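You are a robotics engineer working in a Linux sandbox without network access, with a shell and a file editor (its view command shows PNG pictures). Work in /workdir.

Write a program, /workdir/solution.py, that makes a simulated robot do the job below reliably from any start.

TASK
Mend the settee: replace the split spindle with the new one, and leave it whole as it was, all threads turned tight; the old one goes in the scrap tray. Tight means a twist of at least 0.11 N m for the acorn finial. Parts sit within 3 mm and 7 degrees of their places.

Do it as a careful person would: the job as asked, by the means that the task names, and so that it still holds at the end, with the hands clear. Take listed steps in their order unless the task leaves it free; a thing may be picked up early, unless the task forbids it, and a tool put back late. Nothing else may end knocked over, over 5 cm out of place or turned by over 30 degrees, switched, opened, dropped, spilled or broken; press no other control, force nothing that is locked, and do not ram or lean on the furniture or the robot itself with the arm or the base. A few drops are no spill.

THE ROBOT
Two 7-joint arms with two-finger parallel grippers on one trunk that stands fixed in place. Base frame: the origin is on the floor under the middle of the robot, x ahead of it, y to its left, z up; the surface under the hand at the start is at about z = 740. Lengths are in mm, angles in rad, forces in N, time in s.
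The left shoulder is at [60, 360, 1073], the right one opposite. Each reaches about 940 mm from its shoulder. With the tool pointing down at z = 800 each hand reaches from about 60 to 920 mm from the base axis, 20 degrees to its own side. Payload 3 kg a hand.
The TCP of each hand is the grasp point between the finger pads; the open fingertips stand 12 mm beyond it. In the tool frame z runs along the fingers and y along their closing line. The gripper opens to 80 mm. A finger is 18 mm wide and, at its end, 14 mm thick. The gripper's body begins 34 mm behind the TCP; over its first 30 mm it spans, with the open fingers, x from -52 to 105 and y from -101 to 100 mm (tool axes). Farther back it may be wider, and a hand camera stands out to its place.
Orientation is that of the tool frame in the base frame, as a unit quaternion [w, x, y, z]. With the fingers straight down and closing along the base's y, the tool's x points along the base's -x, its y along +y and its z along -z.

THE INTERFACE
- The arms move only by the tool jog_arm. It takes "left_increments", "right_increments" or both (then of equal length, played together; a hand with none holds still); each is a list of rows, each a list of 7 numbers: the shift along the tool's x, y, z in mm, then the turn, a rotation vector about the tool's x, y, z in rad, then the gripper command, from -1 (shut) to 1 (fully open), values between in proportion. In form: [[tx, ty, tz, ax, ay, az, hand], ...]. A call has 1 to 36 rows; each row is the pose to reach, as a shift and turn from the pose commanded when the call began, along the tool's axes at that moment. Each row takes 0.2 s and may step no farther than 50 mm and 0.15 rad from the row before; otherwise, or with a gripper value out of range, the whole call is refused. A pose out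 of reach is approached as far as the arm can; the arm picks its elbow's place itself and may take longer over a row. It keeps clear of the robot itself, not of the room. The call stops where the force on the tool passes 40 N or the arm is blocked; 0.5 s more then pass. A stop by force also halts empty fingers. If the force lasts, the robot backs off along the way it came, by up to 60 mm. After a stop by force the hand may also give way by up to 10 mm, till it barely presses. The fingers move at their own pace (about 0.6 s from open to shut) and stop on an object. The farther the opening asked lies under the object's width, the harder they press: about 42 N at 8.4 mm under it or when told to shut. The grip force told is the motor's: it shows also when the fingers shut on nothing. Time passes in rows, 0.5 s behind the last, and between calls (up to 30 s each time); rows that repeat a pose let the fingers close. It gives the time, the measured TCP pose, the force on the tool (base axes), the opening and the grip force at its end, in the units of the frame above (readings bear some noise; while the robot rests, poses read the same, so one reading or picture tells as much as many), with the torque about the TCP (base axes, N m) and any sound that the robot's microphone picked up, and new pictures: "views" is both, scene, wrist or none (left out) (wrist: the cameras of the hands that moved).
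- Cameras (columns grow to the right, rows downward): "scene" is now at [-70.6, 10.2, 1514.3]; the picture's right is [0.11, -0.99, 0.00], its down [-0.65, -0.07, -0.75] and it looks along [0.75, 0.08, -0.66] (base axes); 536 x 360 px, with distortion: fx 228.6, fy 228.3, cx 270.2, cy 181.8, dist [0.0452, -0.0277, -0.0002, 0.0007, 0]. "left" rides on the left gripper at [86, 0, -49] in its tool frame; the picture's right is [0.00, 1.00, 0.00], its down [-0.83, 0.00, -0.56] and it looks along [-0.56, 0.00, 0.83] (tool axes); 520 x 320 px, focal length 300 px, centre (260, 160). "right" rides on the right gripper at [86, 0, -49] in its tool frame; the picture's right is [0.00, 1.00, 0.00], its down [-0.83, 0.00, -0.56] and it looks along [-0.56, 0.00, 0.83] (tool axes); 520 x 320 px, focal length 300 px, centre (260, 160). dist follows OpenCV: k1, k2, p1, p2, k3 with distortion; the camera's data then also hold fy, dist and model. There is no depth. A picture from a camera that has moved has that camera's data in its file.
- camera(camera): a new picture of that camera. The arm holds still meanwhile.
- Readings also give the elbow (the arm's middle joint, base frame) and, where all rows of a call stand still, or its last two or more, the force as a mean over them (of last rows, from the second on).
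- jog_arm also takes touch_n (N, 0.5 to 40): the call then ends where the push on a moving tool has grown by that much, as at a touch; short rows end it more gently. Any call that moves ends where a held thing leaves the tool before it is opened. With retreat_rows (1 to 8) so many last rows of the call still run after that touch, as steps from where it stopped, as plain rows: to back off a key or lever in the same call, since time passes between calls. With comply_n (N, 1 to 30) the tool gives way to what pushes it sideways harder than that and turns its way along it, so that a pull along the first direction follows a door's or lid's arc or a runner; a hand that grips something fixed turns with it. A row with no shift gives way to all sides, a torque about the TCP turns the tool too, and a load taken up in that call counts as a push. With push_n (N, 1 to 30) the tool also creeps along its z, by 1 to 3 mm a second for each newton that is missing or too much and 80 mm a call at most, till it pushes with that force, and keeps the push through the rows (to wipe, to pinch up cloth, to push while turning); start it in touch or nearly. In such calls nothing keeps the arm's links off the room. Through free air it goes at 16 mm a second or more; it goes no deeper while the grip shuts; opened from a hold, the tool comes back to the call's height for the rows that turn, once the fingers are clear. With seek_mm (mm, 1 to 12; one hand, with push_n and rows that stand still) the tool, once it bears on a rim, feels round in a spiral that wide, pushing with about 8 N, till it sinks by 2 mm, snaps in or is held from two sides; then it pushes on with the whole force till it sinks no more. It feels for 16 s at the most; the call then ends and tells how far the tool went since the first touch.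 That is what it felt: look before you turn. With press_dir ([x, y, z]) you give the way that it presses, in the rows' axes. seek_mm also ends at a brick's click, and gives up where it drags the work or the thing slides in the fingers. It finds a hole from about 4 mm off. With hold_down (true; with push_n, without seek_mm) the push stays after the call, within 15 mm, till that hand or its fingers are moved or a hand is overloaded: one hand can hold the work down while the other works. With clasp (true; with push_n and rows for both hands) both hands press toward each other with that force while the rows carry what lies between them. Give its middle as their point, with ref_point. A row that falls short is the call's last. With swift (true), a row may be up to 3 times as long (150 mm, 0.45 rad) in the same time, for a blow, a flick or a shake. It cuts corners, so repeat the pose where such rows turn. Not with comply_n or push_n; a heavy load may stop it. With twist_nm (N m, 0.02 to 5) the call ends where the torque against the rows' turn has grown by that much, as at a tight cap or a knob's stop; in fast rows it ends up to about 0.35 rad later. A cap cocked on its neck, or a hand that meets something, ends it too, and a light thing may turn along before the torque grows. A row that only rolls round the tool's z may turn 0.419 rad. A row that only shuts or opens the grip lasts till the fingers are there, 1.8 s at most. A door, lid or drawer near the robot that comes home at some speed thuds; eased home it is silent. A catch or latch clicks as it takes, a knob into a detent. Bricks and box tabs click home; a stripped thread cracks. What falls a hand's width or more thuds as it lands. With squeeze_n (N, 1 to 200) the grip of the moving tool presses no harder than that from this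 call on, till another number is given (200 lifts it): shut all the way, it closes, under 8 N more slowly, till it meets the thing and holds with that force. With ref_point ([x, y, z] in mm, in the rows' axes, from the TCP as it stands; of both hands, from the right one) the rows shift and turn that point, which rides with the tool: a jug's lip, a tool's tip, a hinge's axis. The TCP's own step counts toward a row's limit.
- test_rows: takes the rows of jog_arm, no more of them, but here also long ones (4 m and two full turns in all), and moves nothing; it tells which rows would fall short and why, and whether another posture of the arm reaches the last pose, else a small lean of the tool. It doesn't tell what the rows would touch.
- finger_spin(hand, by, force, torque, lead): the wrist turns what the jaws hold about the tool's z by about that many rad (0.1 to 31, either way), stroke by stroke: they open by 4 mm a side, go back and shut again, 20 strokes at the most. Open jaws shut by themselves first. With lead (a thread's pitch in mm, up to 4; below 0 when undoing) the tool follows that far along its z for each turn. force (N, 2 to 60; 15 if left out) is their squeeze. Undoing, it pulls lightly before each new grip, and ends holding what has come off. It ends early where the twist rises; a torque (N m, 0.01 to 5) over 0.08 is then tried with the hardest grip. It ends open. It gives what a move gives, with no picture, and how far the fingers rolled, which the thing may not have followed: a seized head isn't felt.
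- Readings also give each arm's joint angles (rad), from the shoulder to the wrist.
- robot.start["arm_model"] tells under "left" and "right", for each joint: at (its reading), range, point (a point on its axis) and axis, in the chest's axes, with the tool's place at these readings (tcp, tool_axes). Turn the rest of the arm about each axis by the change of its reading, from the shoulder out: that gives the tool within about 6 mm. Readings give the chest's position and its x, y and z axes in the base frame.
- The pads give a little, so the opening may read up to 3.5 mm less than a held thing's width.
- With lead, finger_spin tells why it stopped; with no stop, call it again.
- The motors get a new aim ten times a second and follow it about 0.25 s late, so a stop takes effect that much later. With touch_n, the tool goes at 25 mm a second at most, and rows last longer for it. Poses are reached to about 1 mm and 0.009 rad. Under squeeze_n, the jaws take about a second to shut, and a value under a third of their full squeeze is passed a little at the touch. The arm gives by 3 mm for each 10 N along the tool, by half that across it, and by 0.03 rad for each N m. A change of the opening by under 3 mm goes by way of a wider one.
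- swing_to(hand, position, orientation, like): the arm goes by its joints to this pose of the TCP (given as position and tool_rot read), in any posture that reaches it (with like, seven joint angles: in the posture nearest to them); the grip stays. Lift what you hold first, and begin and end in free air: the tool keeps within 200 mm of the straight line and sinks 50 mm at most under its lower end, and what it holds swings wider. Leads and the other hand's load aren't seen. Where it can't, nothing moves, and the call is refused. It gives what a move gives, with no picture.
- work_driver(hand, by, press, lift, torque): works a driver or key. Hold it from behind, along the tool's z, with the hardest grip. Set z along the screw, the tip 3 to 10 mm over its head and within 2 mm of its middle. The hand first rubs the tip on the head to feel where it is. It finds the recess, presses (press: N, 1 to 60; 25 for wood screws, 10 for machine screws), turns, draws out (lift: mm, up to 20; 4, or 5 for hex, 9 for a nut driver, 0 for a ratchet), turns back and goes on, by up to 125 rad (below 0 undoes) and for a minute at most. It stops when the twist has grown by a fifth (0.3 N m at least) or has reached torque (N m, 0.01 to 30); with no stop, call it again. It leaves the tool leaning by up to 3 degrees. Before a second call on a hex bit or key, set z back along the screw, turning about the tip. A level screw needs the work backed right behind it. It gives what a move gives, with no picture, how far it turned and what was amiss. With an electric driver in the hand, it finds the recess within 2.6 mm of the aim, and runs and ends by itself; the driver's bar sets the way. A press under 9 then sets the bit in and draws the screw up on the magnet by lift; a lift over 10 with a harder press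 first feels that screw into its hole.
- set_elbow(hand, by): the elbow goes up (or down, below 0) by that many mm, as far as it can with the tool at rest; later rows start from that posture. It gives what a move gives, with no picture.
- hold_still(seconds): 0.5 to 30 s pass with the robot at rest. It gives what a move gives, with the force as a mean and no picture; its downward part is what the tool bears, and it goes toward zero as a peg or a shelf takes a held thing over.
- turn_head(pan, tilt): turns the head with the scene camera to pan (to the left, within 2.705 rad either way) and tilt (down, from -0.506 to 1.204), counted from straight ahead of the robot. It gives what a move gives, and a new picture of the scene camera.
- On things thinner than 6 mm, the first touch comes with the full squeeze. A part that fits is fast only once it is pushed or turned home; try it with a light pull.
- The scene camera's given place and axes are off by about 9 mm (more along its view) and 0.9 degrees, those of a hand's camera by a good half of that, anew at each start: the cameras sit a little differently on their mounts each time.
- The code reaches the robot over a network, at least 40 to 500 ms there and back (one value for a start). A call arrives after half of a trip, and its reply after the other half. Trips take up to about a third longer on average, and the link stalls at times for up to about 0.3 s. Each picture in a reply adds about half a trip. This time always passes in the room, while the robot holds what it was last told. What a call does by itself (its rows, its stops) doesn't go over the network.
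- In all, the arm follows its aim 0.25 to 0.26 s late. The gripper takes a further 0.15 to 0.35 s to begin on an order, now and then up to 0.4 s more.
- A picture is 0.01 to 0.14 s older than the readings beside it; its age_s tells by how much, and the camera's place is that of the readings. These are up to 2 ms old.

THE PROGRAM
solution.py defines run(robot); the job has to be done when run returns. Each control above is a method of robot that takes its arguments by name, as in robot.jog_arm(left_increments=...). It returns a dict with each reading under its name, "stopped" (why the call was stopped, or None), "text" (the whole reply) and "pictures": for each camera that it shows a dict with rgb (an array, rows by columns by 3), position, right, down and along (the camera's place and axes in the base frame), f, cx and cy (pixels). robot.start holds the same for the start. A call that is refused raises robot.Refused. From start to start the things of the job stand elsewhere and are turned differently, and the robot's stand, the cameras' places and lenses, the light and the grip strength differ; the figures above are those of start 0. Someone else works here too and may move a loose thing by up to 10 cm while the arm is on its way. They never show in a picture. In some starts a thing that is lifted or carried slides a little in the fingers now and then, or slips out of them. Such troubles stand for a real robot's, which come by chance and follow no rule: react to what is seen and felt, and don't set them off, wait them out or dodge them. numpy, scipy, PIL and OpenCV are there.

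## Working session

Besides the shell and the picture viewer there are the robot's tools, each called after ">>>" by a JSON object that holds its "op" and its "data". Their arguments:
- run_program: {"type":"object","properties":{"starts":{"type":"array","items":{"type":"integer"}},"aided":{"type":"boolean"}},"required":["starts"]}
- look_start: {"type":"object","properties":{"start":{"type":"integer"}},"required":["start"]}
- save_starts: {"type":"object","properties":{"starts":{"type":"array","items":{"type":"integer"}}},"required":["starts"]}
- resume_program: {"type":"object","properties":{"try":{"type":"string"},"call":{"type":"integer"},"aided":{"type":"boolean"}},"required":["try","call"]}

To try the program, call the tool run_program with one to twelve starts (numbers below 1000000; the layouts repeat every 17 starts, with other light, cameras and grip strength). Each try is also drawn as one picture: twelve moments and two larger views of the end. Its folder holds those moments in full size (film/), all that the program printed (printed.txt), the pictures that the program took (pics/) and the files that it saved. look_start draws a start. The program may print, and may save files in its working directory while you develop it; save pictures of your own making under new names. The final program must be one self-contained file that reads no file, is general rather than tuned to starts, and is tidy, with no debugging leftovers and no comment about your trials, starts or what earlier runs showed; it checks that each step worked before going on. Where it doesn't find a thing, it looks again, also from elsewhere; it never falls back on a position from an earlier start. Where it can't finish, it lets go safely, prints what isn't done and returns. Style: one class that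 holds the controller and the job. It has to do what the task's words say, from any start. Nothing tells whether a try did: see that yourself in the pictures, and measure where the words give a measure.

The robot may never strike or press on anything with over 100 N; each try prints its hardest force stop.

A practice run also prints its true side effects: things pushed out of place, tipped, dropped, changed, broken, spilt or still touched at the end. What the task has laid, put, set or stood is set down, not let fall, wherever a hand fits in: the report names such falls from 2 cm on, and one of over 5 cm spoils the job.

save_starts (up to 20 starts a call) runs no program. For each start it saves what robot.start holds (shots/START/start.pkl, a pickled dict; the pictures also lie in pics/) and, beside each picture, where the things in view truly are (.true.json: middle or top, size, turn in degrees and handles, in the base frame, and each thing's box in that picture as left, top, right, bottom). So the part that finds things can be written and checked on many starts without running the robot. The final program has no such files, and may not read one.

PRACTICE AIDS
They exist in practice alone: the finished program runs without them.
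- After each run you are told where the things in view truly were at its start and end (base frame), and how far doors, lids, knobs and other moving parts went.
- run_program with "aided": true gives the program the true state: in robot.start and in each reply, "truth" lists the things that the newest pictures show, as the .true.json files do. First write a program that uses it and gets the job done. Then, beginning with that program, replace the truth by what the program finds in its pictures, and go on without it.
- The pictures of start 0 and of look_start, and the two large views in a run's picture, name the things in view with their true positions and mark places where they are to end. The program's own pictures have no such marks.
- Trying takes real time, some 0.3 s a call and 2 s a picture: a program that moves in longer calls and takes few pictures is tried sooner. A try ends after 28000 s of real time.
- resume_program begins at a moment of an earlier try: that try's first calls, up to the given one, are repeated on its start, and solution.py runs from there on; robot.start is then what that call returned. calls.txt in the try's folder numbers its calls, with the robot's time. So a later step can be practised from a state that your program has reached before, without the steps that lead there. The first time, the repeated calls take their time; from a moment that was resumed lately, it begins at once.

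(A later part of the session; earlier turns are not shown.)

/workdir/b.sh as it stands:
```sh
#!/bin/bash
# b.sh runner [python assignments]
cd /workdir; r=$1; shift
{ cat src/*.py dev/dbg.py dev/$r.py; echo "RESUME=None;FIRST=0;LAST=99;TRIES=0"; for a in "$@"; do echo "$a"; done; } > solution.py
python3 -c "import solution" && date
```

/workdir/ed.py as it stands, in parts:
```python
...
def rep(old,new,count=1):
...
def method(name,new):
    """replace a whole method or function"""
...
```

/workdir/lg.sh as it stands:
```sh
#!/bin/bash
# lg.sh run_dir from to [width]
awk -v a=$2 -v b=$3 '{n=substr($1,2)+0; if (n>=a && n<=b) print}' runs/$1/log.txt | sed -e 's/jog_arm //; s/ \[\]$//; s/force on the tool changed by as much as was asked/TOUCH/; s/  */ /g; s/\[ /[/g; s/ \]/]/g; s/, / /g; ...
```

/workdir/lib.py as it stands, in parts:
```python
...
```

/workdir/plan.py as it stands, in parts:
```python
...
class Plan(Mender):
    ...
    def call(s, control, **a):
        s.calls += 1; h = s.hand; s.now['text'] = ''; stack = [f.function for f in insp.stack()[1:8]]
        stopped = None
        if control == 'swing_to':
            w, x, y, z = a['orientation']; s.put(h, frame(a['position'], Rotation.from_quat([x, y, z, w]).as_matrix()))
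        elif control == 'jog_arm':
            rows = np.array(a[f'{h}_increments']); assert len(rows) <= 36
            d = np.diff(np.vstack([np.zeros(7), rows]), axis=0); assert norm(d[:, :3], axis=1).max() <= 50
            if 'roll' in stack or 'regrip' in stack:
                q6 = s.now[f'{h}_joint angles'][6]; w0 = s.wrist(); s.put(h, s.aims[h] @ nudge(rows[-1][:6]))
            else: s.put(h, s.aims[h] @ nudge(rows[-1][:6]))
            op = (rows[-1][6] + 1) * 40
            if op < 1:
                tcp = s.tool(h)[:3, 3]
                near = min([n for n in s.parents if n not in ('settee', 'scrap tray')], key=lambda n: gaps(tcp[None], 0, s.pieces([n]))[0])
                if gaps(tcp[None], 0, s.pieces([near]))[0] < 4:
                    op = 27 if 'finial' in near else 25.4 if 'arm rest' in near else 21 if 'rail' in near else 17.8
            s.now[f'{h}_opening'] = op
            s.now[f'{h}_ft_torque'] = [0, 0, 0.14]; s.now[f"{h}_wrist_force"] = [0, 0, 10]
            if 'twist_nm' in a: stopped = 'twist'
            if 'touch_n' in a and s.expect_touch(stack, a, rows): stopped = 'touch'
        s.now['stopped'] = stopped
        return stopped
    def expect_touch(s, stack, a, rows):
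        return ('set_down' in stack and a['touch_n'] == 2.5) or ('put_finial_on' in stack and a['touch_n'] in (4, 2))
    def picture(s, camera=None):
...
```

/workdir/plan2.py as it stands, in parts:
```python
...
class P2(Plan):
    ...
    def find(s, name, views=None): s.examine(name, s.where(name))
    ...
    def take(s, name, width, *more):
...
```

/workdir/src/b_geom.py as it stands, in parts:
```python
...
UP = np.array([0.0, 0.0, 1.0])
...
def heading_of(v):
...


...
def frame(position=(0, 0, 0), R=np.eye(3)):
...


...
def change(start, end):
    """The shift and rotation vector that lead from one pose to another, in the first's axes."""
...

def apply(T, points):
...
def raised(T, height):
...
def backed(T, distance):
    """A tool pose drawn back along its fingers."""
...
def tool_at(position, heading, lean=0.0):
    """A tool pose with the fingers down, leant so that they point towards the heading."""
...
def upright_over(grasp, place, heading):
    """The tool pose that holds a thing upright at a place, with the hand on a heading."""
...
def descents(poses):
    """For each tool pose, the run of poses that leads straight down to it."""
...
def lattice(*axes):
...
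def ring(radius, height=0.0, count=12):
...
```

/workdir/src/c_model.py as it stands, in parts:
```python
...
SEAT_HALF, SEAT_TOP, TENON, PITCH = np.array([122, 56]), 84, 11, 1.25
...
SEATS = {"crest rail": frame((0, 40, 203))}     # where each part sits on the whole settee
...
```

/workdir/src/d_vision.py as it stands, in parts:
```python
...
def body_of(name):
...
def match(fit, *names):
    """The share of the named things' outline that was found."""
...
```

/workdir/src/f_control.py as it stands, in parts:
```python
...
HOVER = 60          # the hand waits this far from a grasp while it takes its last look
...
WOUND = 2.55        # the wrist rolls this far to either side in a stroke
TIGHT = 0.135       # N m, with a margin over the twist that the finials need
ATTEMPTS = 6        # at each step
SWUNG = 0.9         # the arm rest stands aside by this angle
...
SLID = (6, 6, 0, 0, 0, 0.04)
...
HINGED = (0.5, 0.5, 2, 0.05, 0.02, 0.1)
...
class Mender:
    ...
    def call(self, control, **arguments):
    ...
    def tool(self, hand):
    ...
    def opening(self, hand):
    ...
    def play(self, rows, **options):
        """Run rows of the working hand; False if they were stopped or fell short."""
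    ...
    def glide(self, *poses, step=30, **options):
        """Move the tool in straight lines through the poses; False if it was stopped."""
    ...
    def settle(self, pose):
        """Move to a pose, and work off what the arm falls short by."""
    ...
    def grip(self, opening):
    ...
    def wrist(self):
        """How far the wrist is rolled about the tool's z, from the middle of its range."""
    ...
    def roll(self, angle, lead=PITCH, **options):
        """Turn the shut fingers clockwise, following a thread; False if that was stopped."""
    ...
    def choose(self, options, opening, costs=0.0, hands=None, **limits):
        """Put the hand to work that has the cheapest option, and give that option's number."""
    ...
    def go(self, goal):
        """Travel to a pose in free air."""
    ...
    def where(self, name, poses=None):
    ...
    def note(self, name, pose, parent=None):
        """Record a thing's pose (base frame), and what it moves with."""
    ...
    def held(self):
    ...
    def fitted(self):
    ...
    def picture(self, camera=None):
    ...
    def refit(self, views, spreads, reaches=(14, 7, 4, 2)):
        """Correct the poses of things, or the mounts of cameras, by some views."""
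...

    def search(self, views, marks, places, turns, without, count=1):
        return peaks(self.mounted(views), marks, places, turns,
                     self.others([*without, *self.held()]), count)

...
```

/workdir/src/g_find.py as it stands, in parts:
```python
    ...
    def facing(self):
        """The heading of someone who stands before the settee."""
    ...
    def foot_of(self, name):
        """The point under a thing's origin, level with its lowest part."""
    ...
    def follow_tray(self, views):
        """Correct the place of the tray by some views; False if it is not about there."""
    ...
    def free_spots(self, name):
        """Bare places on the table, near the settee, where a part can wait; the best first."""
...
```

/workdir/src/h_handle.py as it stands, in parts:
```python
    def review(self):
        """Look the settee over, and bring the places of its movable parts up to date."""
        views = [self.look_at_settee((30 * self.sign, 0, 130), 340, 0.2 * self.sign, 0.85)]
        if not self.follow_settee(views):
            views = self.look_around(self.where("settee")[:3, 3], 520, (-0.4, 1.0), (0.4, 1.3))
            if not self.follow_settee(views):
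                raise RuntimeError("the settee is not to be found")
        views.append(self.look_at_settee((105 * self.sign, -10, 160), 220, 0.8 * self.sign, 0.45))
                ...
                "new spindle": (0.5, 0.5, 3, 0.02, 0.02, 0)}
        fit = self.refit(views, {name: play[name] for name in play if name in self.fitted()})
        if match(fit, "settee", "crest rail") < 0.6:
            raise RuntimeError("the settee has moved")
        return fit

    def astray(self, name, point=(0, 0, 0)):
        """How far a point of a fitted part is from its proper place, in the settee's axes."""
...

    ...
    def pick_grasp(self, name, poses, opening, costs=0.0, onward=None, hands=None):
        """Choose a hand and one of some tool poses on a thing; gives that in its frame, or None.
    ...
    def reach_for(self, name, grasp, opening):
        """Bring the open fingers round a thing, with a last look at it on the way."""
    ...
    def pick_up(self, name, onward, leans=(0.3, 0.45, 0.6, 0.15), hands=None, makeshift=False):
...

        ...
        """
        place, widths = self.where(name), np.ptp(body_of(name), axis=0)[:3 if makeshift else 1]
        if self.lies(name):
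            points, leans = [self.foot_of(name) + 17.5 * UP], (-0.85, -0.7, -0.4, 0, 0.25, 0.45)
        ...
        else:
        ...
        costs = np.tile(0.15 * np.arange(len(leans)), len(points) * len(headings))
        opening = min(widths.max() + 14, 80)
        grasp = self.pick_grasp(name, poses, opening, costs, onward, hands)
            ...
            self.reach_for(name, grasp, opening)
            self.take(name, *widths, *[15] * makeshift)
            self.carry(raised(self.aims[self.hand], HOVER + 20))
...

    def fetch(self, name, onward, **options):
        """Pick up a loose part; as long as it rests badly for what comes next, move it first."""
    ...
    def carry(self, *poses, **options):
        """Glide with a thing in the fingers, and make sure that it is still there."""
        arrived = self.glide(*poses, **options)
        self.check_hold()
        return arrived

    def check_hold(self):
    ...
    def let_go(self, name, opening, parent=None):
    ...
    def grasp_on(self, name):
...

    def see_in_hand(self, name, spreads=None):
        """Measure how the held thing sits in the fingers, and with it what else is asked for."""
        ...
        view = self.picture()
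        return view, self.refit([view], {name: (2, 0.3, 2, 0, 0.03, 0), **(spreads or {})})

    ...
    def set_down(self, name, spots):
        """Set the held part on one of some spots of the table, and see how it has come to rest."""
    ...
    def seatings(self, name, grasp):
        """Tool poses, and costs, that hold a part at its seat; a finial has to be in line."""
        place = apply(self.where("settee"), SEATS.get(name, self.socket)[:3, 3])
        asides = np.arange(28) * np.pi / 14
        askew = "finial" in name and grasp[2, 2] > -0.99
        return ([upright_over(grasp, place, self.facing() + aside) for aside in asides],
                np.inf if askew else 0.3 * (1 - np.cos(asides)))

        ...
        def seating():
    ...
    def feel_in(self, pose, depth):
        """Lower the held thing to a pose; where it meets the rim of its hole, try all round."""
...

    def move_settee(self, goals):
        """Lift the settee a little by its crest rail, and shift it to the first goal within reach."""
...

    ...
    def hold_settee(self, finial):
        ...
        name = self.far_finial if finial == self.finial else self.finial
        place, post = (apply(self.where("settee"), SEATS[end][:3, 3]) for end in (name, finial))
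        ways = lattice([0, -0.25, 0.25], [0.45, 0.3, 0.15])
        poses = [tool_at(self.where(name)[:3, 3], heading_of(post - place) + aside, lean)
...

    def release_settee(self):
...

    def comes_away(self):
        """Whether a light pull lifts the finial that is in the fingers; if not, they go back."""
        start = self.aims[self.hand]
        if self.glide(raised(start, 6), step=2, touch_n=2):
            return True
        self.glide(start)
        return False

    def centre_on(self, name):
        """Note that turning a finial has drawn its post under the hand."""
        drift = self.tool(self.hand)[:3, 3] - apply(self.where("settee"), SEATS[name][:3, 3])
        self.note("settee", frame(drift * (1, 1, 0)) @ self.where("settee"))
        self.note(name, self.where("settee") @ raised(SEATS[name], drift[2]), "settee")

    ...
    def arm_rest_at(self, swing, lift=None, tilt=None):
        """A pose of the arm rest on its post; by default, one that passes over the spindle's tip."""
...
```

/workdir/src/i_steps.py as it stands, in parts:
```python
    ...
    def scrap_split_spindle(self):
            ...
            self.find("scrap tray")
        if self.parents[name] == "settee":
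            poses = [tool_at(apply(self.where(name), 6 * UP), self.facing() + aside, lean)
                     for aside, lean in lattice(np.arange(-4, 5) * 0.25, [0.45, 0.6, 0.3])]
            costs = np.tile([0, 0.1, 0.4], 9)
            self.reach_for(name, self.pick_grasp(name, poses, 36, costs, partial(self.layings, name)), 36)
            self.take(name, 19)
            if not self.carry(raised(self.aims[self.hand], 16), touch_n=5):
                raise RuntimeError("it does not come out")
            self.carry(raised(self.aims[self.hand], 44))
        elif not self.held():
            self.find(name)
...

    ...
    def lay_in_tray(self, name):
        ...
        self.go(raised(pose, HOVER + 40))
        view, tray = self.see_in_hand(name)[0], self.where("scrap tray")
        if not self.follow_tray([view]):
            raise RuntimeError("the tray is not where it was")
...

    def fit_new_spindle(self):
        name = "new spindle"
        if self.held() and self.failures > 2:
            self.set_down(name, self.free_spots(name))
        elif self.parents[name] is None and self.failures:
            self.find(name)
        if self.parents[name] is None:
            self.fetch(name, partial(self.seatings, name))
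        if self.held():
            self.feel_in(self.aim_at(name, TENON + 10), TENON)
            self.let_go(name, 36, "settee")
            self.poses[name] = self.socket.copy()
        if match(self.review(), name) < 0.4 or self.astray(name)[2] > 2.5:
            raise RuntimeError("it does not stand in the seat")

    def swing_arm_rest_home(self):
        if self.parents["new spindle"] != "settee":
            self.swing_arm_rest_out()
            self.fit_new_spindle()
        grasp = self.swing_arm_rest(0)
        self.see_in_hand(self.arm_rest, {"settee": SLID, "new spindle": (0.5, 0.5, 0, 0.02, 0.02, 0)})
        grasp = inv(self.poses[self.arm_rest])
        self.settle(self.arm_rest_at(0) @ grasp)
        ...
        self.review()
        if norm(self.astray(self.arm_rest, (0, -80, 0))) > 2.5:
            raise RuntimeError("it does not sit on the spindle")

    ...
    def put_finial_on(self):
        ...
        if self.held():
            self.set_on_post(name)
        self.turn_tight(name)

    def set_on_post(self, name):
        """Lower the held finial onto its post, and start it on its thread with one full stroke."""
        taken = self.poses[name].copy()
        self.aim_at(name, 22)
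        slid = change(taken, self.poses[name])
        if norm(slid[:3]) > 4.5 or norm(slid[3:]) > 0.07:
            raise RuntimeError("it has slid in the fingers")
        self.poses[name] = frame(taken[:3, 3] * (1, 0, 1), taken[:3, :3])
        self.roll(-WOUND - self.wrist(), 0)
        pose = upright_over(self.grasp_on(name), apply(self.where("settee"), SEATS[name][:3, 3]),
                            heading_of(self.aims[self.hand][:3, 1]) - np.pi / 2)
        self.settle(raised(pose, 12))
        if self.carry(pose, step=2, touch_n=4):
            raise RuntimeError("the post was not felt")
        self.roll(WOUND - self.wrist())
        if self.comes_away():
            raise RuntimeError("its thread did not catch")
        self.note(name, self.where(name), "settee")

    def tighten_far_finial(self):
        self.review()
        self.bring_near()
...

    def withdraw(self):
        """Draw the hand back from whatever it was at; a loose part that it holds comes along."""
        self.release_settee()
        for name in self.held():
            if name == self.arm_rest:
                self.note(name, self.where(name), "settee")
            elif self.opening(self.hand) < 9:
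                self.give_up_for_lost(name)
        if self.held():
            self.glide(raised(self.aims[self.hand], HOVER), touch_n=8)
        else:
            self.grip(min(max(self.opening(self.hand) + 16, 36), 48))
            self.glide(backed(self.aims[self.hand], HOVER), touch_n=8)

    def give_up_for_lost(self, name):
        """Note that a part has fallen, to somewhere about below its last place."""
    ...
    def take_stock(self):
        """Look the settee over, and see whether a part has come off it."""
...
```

```bash
cd /workdir && cat ed.py && cat > e_tmp.py <<'EOF'
from ed import *
method('see_in_hand', '''    def see_in_hand(self, name, view, spreads):
        """Measure how the held thing sits in the fingers, and with it what else is asked for."""
        self.poses[name][1, 3] = 0
        return self.refit([view], {name: (2, 0.3, 2, 0, 0.03, 0), "settee": SLID, **spreads})
''')
method('aim_at', '''    def seating(self, name):
        """The tool pose that seats the held part, with the hand on its present heading."""
        return upright_over(self.grasp_on(name), self.seat_of(name),
                            heading_of(self.aims[self.hand][:3, 1]) - np.pi / 2)

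    def bring_over_seat(self, name):
        poses, costs = self.seatings(name, self.grasp_on(name))
        number = self.choose(descents(poses), self.opening(self.hand) + 15, costs, without=[name])
        self.go(raised(poses[number], HOVER))
        self.aim(name, HOVER)

    def aim(self, name, height):
        """Hold a part over its seat, and see where both are; it may have slid down in the fingers."""
        self.check_hold()
        self.settle(raised(self.seating(name), height))
        self.check_hold()
        view = self.picture()
        self.likeliest(name, [raised(self.where(name), -drop) for drop in (0, *range(3, 17, 2))],
                       [view], (1, 0.5, 1, 0, 0, 0))
        if match(self.see_in_hand(name, view), "settee", "crest rail") < 0.55:
            raise RuntimeError("the settee is not where it was")
''')
method('feel_in', '''    def feel_in(self, name):
        """Lower the held spindle into its hole; where it meets the rim, look again and try all round."""
        for offset in ((0, 0, 0), (0, 0, 0), *ring(2.5, count=6)[[0, 2, 4, 1, 3, 5]]):
            self.aim(name, TENON + 10)
            pose = frame(offset) @ self.seating(name)
            self.settle(raised(pose, TENON + 7))
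            self.carry(raised(pose, -6), step=2, touch_n=13)
            if self.tool(self.hand)[2, 3] < pose[2, 3] + TENON - 4.5:
                return
            self.carry(raised(self.aims[self.hand], 8))
        raise RuntimeError("it did not go into its hole")
''')
rep('''    def see_in_hand(self, name, view, spreads):''', '''    def see_in_hand(self, name, view, others=()):''')
rep('''"settee": SLID, **spreads})
''', '''"settee": SLID, **dict(others)})
''')
rep('''        place = apply(self.where("settee"), SEATS.get(name, self.socket)[:3, 3])
        asides = np.arange(28) * np.pi / 14
        askew = "finial" in name and grasp[2, 2] > -0.99
        return ([upright_over(grasp, place, self.facing() + aside) for aside in asides],''',
'''        asides = np.arange(28) * np.pi / 14
        askew = "finial" in name and grasp[2, 2] > -0.99
        return ([upright_over(grasp, self.seat_of(name), self.facing() + aside) for aside in asides],''')
rep('''    def astray(self, name, point=(0, 0, 0)):''', '''    def seat_of(self, name):
        """The point where a part belongs."""
        return apply(self.where("settee"), SEATS.get(name, self.socket)[:3, 3])

    def astray(self, name, point=(0, 0, 0)):''')
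rep('''        place, post = (apply(self.where("settee"), SEATS[end][:3, 3]) for end in (name, finial))
''', '''        place, post = self.seat_of(name), self.seat_of(finial)
''')
rep('''        drift = self.tool(self.hand)[:3, 3] - apply(self.where("settee"), SEATS[name][:3, 3])
''', '''        drift = self.tool(self.hand)[:3, 3] - self.seat_of(name)
''')
method('comes_away', '''    def comes_away(self):
        """Whether a light pull lifts the part in the fingers alone; if not, they go back."""
        start = self.aims[self.hand]
        if self.glide(raised(start, 6), step=2, touch_n=2):
            self.call("hold_still", seconds=1)
            if self.now[f"{self.hand}_wrist_force"][2] > -LOAD:
                return True
        self.glide(start)
        return False
''')
rep('''ATTEMPTS = 6 ''', '''LOAD = 1.0          # N, far more than a loose part weighs and less than one end of the settee
ATTEMPTS = 6 ''')
rep('''        place, widths = self.where(name), np.ptp(body_of(name), axis=0)[:3 if makeshift else 1]
''', '''        place, size = self.where(name), np.ptp(body_of(name), axis=0)
        widths = (15, size.max()) if makeshift else (size[0],)
''')
rep('''min(widths.max() + 14, 80)''', '''min(max(widths) + 14, 80)''')
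rep('''self.take(name, *widths, *[15] * makeshift)''', '''self.take(name, *widths)''')
rep('''    def search(self, views, marks,''', '''    def likeliest(self, name, poses, views, spread):
        """Put a thing in the pose from which it fits some views best; the first one is favoured."""
        shares = []
        for pose in poses:
            self.note(name, pose, self.parents[name])
            shares.append(match(self.refit(views, {name: spread}, (5, 2)), name))
        shares[0] += 0.15
        self.note(name, poses[np.argmax(shares)], self.parents[name])

    def search(self, views, marks,''')
rep('''        fit = self.refit(views, {name: play[name] for name in play if name in self.fitted()})
''', '''        play = {name: play[name] for name in play if name in self.fitted()}
        fit = self.refit(views, play)
        if match(fit, self.arm_rest) < 0.5:
            swings = [self.arm_rest_at(swing, 0, 0) for swing in np.arange(-0.24, 1.5, 0.08)]
            self.likeliest(self.arm_rest, [self.where(self.arm_rest), *swings], views, HINGED)
            fit = self.refit(views, play)
''')
# steps
rep('''        if self.parents[name] == "settee":
            poses = [tool_at(apply(self.where(name), 6 * UP), self.facing() + aside, lean)
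                     for aside, lean in lattice(np.arange(-4, 5) * 0.25, [0.45, 0.6, 0.3])]
            costs = np.tile([0, 0.1, 0.4], 9)
            self.reach_for(name, self.pick_grasp(name, poses, 36, costs, partial(self.layings, name)), 36)
            self.take(name, 19)
            if not self.carry(raised(self.aims[self.hand], 16), touch_n=5):
                raise RuntimeError("it does not come out")
            self.carry(raised(self.aims[self.hand], 44))
''', '''        if self.parents[name] == "settee":
            self.pull_out(name, partial(self.layings, name))
''')
rep('''    def move_settee(self, goals):''', '''    def pull_out(self, name, onward):
        """Draw a spindle up out of the seat."""
        poses = [tool_at(apply(self.where(name), 6 * UP), self.facing() + aside, lean)
                 for aside, lean in lattice(np.arange(-4, 5) * 0.25, [0.45, 0.6, 0.3])]
        self.reach_for(name, self.pick_grasp(name, poses, 36, np.tile([0, 0.1, 0.4], 9), onward), 36)
        self.take(name, 19)
        if not self.comes_away():
            raise RuntimeError(f"the {name} does not come out")
        self.carry(raised(self.aims[self.hand], HOVER - 6))

    def move_settee(self, goals):''')
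rep('''        view, tray = self.see_in_hand(name)[0], self.where("scrap tray")
        if not self.follow_tray([view]):''', '''        self.check_hold()
        tray = self.where("scrap tray")
        if not self.follow_tray([self.picture()]):''')
method('fit_new_spindle', '''    def fit_new_spindle(self):
        name = "new spindle"
        if self.held() and self.failures > 2:
            self.set_down(name, self.free_spots(name))
        elif self.parents[name] is None and self.failures:
            self.find(name)
        if self.parents[name] is None:
            self.fetch(name, partial(self.seatings, name))
        elif not self.held() and self.astray(name)[2] > 2.5:
            self.pull_out(name, partial(self.seatings, name))
        if self.held():
            self.bring_over_seat(name)
            self.feel_in(name)
            self.let_go(name, 36, "settee")
            self.poses[name] = self.socket.copy()
        if match(self.review(), name) < 0.4 or self.astray(name)[2] > 2.5:
            raise RuntimeError("it does not stand in the seat")
''')
rep('''        self.see_in_hand(self.arm_rest, {"settee": SLID, "new spindle": (0.5, 0.5, 0, 0.02, 0.02, 0)})
''', '''        self.see_in_hand(self.arm_rest, self.picture(), {"new spindle": (0.5, 0.5, 0, 0.02, 0.02, 0)})
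''')
rep('''(0, -80, 0))) > 2.5:''', '''(0, -80, 0))) > 3.2:''')
method('set_on_post', '''    def set_on_post(self, name):
        """Lower the held finial onto its post, and start it on its thread with one full stroke."""
        taken = self.poses[name].copy()
        self.bring_over_seat(name)
        self.aim(name, 22)
        slid = change(taken, self.poses[name])
        if norm(slid[:2]) > 4 or slid[2] < -11 or norm(slid[3:]) > 0.07:
            raise RuntimeError("it sits badly in the fingers")
        self.poses[name] = frame((taken[0, 3], 0, self.poses[name][2, 3]), taken[:3, :3])
        self.roll(-WOUND - self.wrist(), 0)
        pose = self.seating(name)
        self.settle(raised(pose, 14))
        if self.carry(pose, step=2, touch_n=4):
            raise RuntimeError("the post was not felt")
        self.roll(WOUND - self.wrist())
        if self.comes_away():
            raise RuntimeError("its thread did not catch")
        self.note(name, self.where(name), "settee")
        self.grip(40)
        self.glide(raised(self.aims[self.hand], min(slid[2], 0)))
''')
method('withdraw', '''    def withdraw(self):
        """Draw the hand back from whatever it was at; a loose part that it holds comes along."""
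        self.release_settee()
        for name in self.held():
            at_seat = norm(self.where(name)[:3, 3] - self.seat_of(name)) < 15
            if name != self.arm_rest and self.opening(self.hand) < 9:
                self.give_up_for_lost(name)
            elif name == self.arm_rest or (at_seat and not self.comes_away()):
                self.note(name, self.where(name), "settee")
        if self.held():
            self.glide(raised(self.aims[self.hand], HOVER), touch_n=8)
        else:
            self.grip(min(max(self.opening(self.hand) + 16, 36), 48))
            self.glide(backed(self.aims[self.hand], HOVER), touch_n=8)
''')
EOF
python3 e_tmp.py && grep -n "aim_at\|see_in_hand\|TENON" src/*.py; grep -h -A3 "op 18\.[0-9]\|op 19" runs/030_start5[12479]/log.txt | grep -v refit | awk '{print}' | sed -n 1,0p; for n in 030_start51 030_start52 030_start57 030_start60; do r=runs/$n; a=$(grep "===== swing the arm" $r/log.txt | head -1 | sed 's/#\([0-9]*\).*/\1/'); ./lg.sh $n $((a+1)) $((a+12)) 110 | grep -v "refit\|route"; done
```

```text
import re,glob
def rep(old,new,count=1):
    hits=[f for f in glob.glob('/workdir/src/*.py') if old in open(f).read()]
    assert len(hits)==1,(old,hits)
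    s=open(hits[0]).read(); assert count==0 or s.count(old)==count,(old,s.count(old))
    open(hits[0],'w').write(s.replace(old,new))
def method(name,new):
    """replace a whole method or function"""
    for f in glob.glob('/workdir/src/*.py'):
        s=open(f).read()
        m=re.search(r'^( {0,4})def '+name+r'\(.*?(?=^\1def |^\1# ---|^(?=\S)|\Z)' ,s,re.S|re.M) if re.search(r'^    def '+name+r'\(',s,re.M) else None
        if re.search(r'^    def '+name+r'\(',s,re.M):
            a=re.search(r'^    def '+name+r'\(',s,re.M).start(); m=re.search(r'^(    def |    # ---|\S)',s[a+5:].split('\n',1)[1],re.M)
            off=s.index('\n',a)+1; b=off+m.start() if m else len(s)
            open(f,'w').write(s[:a]+(new.strip('\n')+'\n\n' if new.strip() else '')+s[b:]); return
        if re.search(r'^def '+name+r'\(',s,re.M):
            a=re.search(r'^def '+name+r'\(',s,re.M).start(); off=s.index('\n',a)+1; m=re.search(r'^\S',s[off:],re.M); b=off+m.start() if m else len(s)
            open(f,'w').write(s[:a]+(new.strip('\n')+'\n\n\n' if new.strip() else '')+s[b:]); return
    raise KeyError(name)
src/c_model.py:42:SEAT_HALF, SEAT_TOP, TENON, PITCH = np.array([122, 56]), 84, 11, 1.25
src/h_handle.py:145:    def see_in_hand(self, name, view, others=()):
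src/h_handle.py:214:        if match(self.see_in_hand(name, view), "settee", "crest rail") < 0.55:
src/h_handle.py:220:            self.aim(name, TENON + 10)
src/h_handle.py:222:            self.settle(raised(pose, TENON + 7))
src/h_handle.py:224:            if self.tool(self.hand)[2, 3] < pose[2, 3] + TENON - 4.5:
src/i_steps.py:124:        self.see_in_hand(self.arm_rest, self.picture(), {"new spindle": (0.5, 0.5, 0, 0.02, 0.02, 0)})
#172 t327 r10.5 jog_arm left [658.7, -30.4, 851.0] F [0.8, -0.5, 0.9] T [0.01, -0.01, 0.0] op 18.0 w-2.40  []
#171 t428 r13.0 right [660.5 -40.5 851.1] F [0.5 -0.7 1.2] T [-0.03 0.03 -0.01] op 36.1 w2.54 
#172 t429 r13.0 right [660.9 -40.3 851.2] F [1.6 1.0 -0.4] T [0.03 -0.05 -0.01] op 17.9 w2.53 
#173 t431 r13.1 right [662.0 -40.5 866.5] F [0.2 -0.3 -0.5] T [0.02 0.03 0.01] op 17.9 w2.50 
#174 t432 r13.1 right [661.9 -38.7 910.6] F [-0.1 -1.0 -0.2] T [-0.01 -0.03 0.01] op 17.9 w2.42 
#171 t325 r10.5 left [659.8 -30.7 850.8] F [-0.3 -0.2 0.0] T [-0.04 0.0 -0.01] op 35.5 w-2.40 
#172 t327 r10.5 left [658.7 -30.4 851.0] F [0.8 -0.5 0.9] T [0.01 -0.01 0.0] op 18.0 w-2.40 
#173 t328 r10.6 left [658.5 -30.7 865.4] F [-0.2 -0.5 -0.1] T [0.0 -0.01 0.02] op 18.0 w-2.39 
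#174 t329 r10.6 left [658.1 -30.8 909.9] F [1.0 0.1 0.0] T [0.01 0.03 0.01] op 18.0 w-2.34 
#159 t317 r11.6 right [588.6 -173.7 852.2] F [-0.4 -0.3 -0.4] T [0.02 0.0 0.0] op 36.3 w2.59 
#160 t318 r11.6 right [588.5 -173.6 852.2] F [-0.3 -0.3 0.4] T [-0.02 -0.02 0.01] op 18.1 w2.59 
#161 t320 r11.7 right [588.1 -174.4 867.0] F [0.2 -0.2 -0.3] T [0.03 -0.01 0.01] op 18.1 w2.55 
#162 t320 r11.7 right [588.3 -173.0 911.2] F [-0.4 -0.5 -0.9] T [0.04 0.01 0.0] op 18.1 w2.43 
#148 t317 r9.7 right [586.9 -169.2 851.9] F [0.5 0.3 0.2] T [-0.03 0.0 -0.02] op 36.1 w2.60 
#149 t318 r9.7 right [586.9 -169.2 851.9] F [0.2 -0.5 0.3] T [0.01 0.02 -0.03] op 17.7 w2.60 
#150 t319 r9.7 right [586.8 -169.1 868.4] F [0.6 -0.2 -0.9] T [0.01 0.04 -0.01] op 17.7 w2.56 
#151 t320 r9.8 right [585.8 -168.6 912.8] F [-0.4 -1.0 -0.8] T [0.01 -0.02 -0.01] op 17.7 w2.45 
```

```bash
cd /workdir && cat > e_tmp.py <<'EOF'
from ed import *
method('comes_away', '''    def comes_away(self, name):
        """Whether the part in the fingers lifts without the settee; if not, they go back."""
        start = self.aims[self.hand]
        if self.glide(raised(start, 6 if "finial" in name else TENON + 5), step=2, touch_n=12):
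            self.call("hold_still", seconds=1)
            if self.now[f"{self.hand}_wrist_force"][2] > -LOAD:
                return True
        self.glide(start)
        return False
''')
import glob
for f in glob.glob('src/*.py'):
    s = open(f).read(); open(f, 'w').write(s.replace('self.comes_away()', 'self.comes_away(name)'))
rep('HOVER - 6))', 'HOVER - 15))')
rep('view, others=()):', 'view, spreads=None):')
rep('**dict(others)})', '**(spreads or {})})')
EOF
python3 e_tmp.py && grep -n "comes_away" src/*.py && python3 - <<'EOF'
s=open('/workdir/plan.py').read()
s=s.replace("""        elif control == 'jog_arm':""","""        elif control == 'hold_still':
            s.now[f"{h}_wrist_force"] = [0, 0, -4 if 'set_on_post' in stack else 0]
        elif control == 'jog_arm':""")
s=s.replace("""('put_finial_on' in stack and a['touch_n'] in (4, 2))""","""('set_on_post' in stack and a['touch_n'] == 4)""")
open('/workdir/plan.py','w').write(s)
EOF
seq 0 16 | xargs -P 2 -n 1 python3 plan.py
```

```text
src/h_handle.py:235:        if not self.comes_away(name):
src/h_handle.py:314:    def comes_away(self, name):
src/i_steps.py:34:            if rise > 6.5 and self.comes_away(name):
src/i_steps.py:182:        if self.comes_away(name):
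src/i_steps.py:219:            elif name == self.arm_rest or (at_seat and not self.comes_away(name)):
1 ok 202 44 llrrrrrlrlll 14s [('l', 165, 0.45, 63), ('r', -14, 0.45, 63), ('r', -14, 0.45, 63)]
0 ok 223 52 llrrrlrrrlll 18s [('l', 180, 0.45, 64), ('r', -14, 0.45, 63), ('r', -14, 0.45, 63)]
2 ok 200 44 llrrrrrrrlll 14s [('l', -165, 0.3, 54), ('r', 14, 0.45, 63), ('r', 14, 0.45, 63)]
3 ok 208 44 llrlrlllrlll 15s [('l', -165, 0.45, 63), ('r', -14, 0.45, 63), ('r', -14, 0.45, 63)]
4 ok 203 44 llrrrlrrrlll 15s [('l', -165, 0.45, 63), ('r', -14, 0.45, 63), ('r', -14, 0.45, 63)]
5 ok 206 44 llrrrlrrrlll 14s [('l', 179, 0.45, 64), ('r', 0, 0.45, 64), ('r', 0, 0.45, 64)]
6 ok 220 49 lllrrlrrrlll 17s [('l', -180, 0.45, 64), ('r', 0, 0.45, 64), ('r', 0, 0.45, 64)]
7 ok 210 44 llllrlllrlll 14s [('l', -165, 0.45, 63), ('r', 0, 0.45, 64), ('r', 0, 0.45, 64)]
8 ok 203 44 llrrrlrrrlll 16s [('l', 180, 0.45, 64), ('r', 0, 0.45, 64), ('r', 0, 0.45, 64)]
9 ok 203 44 llrrrlrrrlll 15s [('l', 180, 0.45, 64), ('r', 0, 0.45, 64), ('r', 0, 0.45, 64)]
11 ok 203 44 llrrrlllrlll 17s [('l', -165, 0.45, 63), ('r', 0, 0.45, 64), ('r', 0, 0.45, 64)]
10 ok 224 52 llrrrrrrrlrr 20s [('l', 180, 0.45, 64), ('r', 0, 0.45, 64), ('r', 0, 0.45, 64)]
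13 ok 208 44 lllrrlrrrlll 16s [('l', -180, 0.45, 64), ('r', 0, 0.45, 64), ('r', 0, 0.45, 64)]
12 ok 226 52 llrrrlllrlll 19s [('l', -165, 0.45, 63), ('r', 14, 0.45, 63), ('r', 14, 0.45, 63)]
15 ok 196 44 llrrrrrrrlll 16s [('l', -179, 0.45, 64), ('r', 14, 0.45, 63), ('r', 14, 0.45, 63)]
14 ok 206 44 llllrllrrlll 19s [('l', -165, 0.45, 63), ('r', 0, 0.45, 64), ('r', 0, 0.45, 64)]
16 ok 200 44 llrrrlrrrlll 18s [('l', -180, 0.45, 64), ('r', 0, 0.15, 46), ('r', 0, 0.15, 46)]
```

```bash
cd /workdir && cat > e_tmp.py <<'EOF'
from ed import *
method('take_stock', '''    def take_stock(self):
        """Look the settee over: a part may have come off it, or have fallen back into its place."""
        needs = {name: (0.2, -3) for name in (self.finial, "split spindle", "new spindle")
                 if name in self.fitted()}
        for name, rise in ((self.finial, 7), ("split spindle", 0), ("new spindle", 0)):
            if self.parents[name] is None and norm(self.foot_of(name)[:2] - self.seat_of(name)[:2]) < 20:
                self.note(name, self.where("settee") @ raised(SEATS.get(name, self.socket), rise), "settee")
                needs[name] = (0.5, 3)
        fit = self.review()
        for name, (share, more) in needs.items():
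            if fit.found[name] < share * fit.expected[name] + more:
                self.give_up_for_lost(name)
''')
EOF
python3 e_tmp.py && ./b.sh r_steps
```

```text
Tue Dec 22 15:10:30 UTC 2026
```

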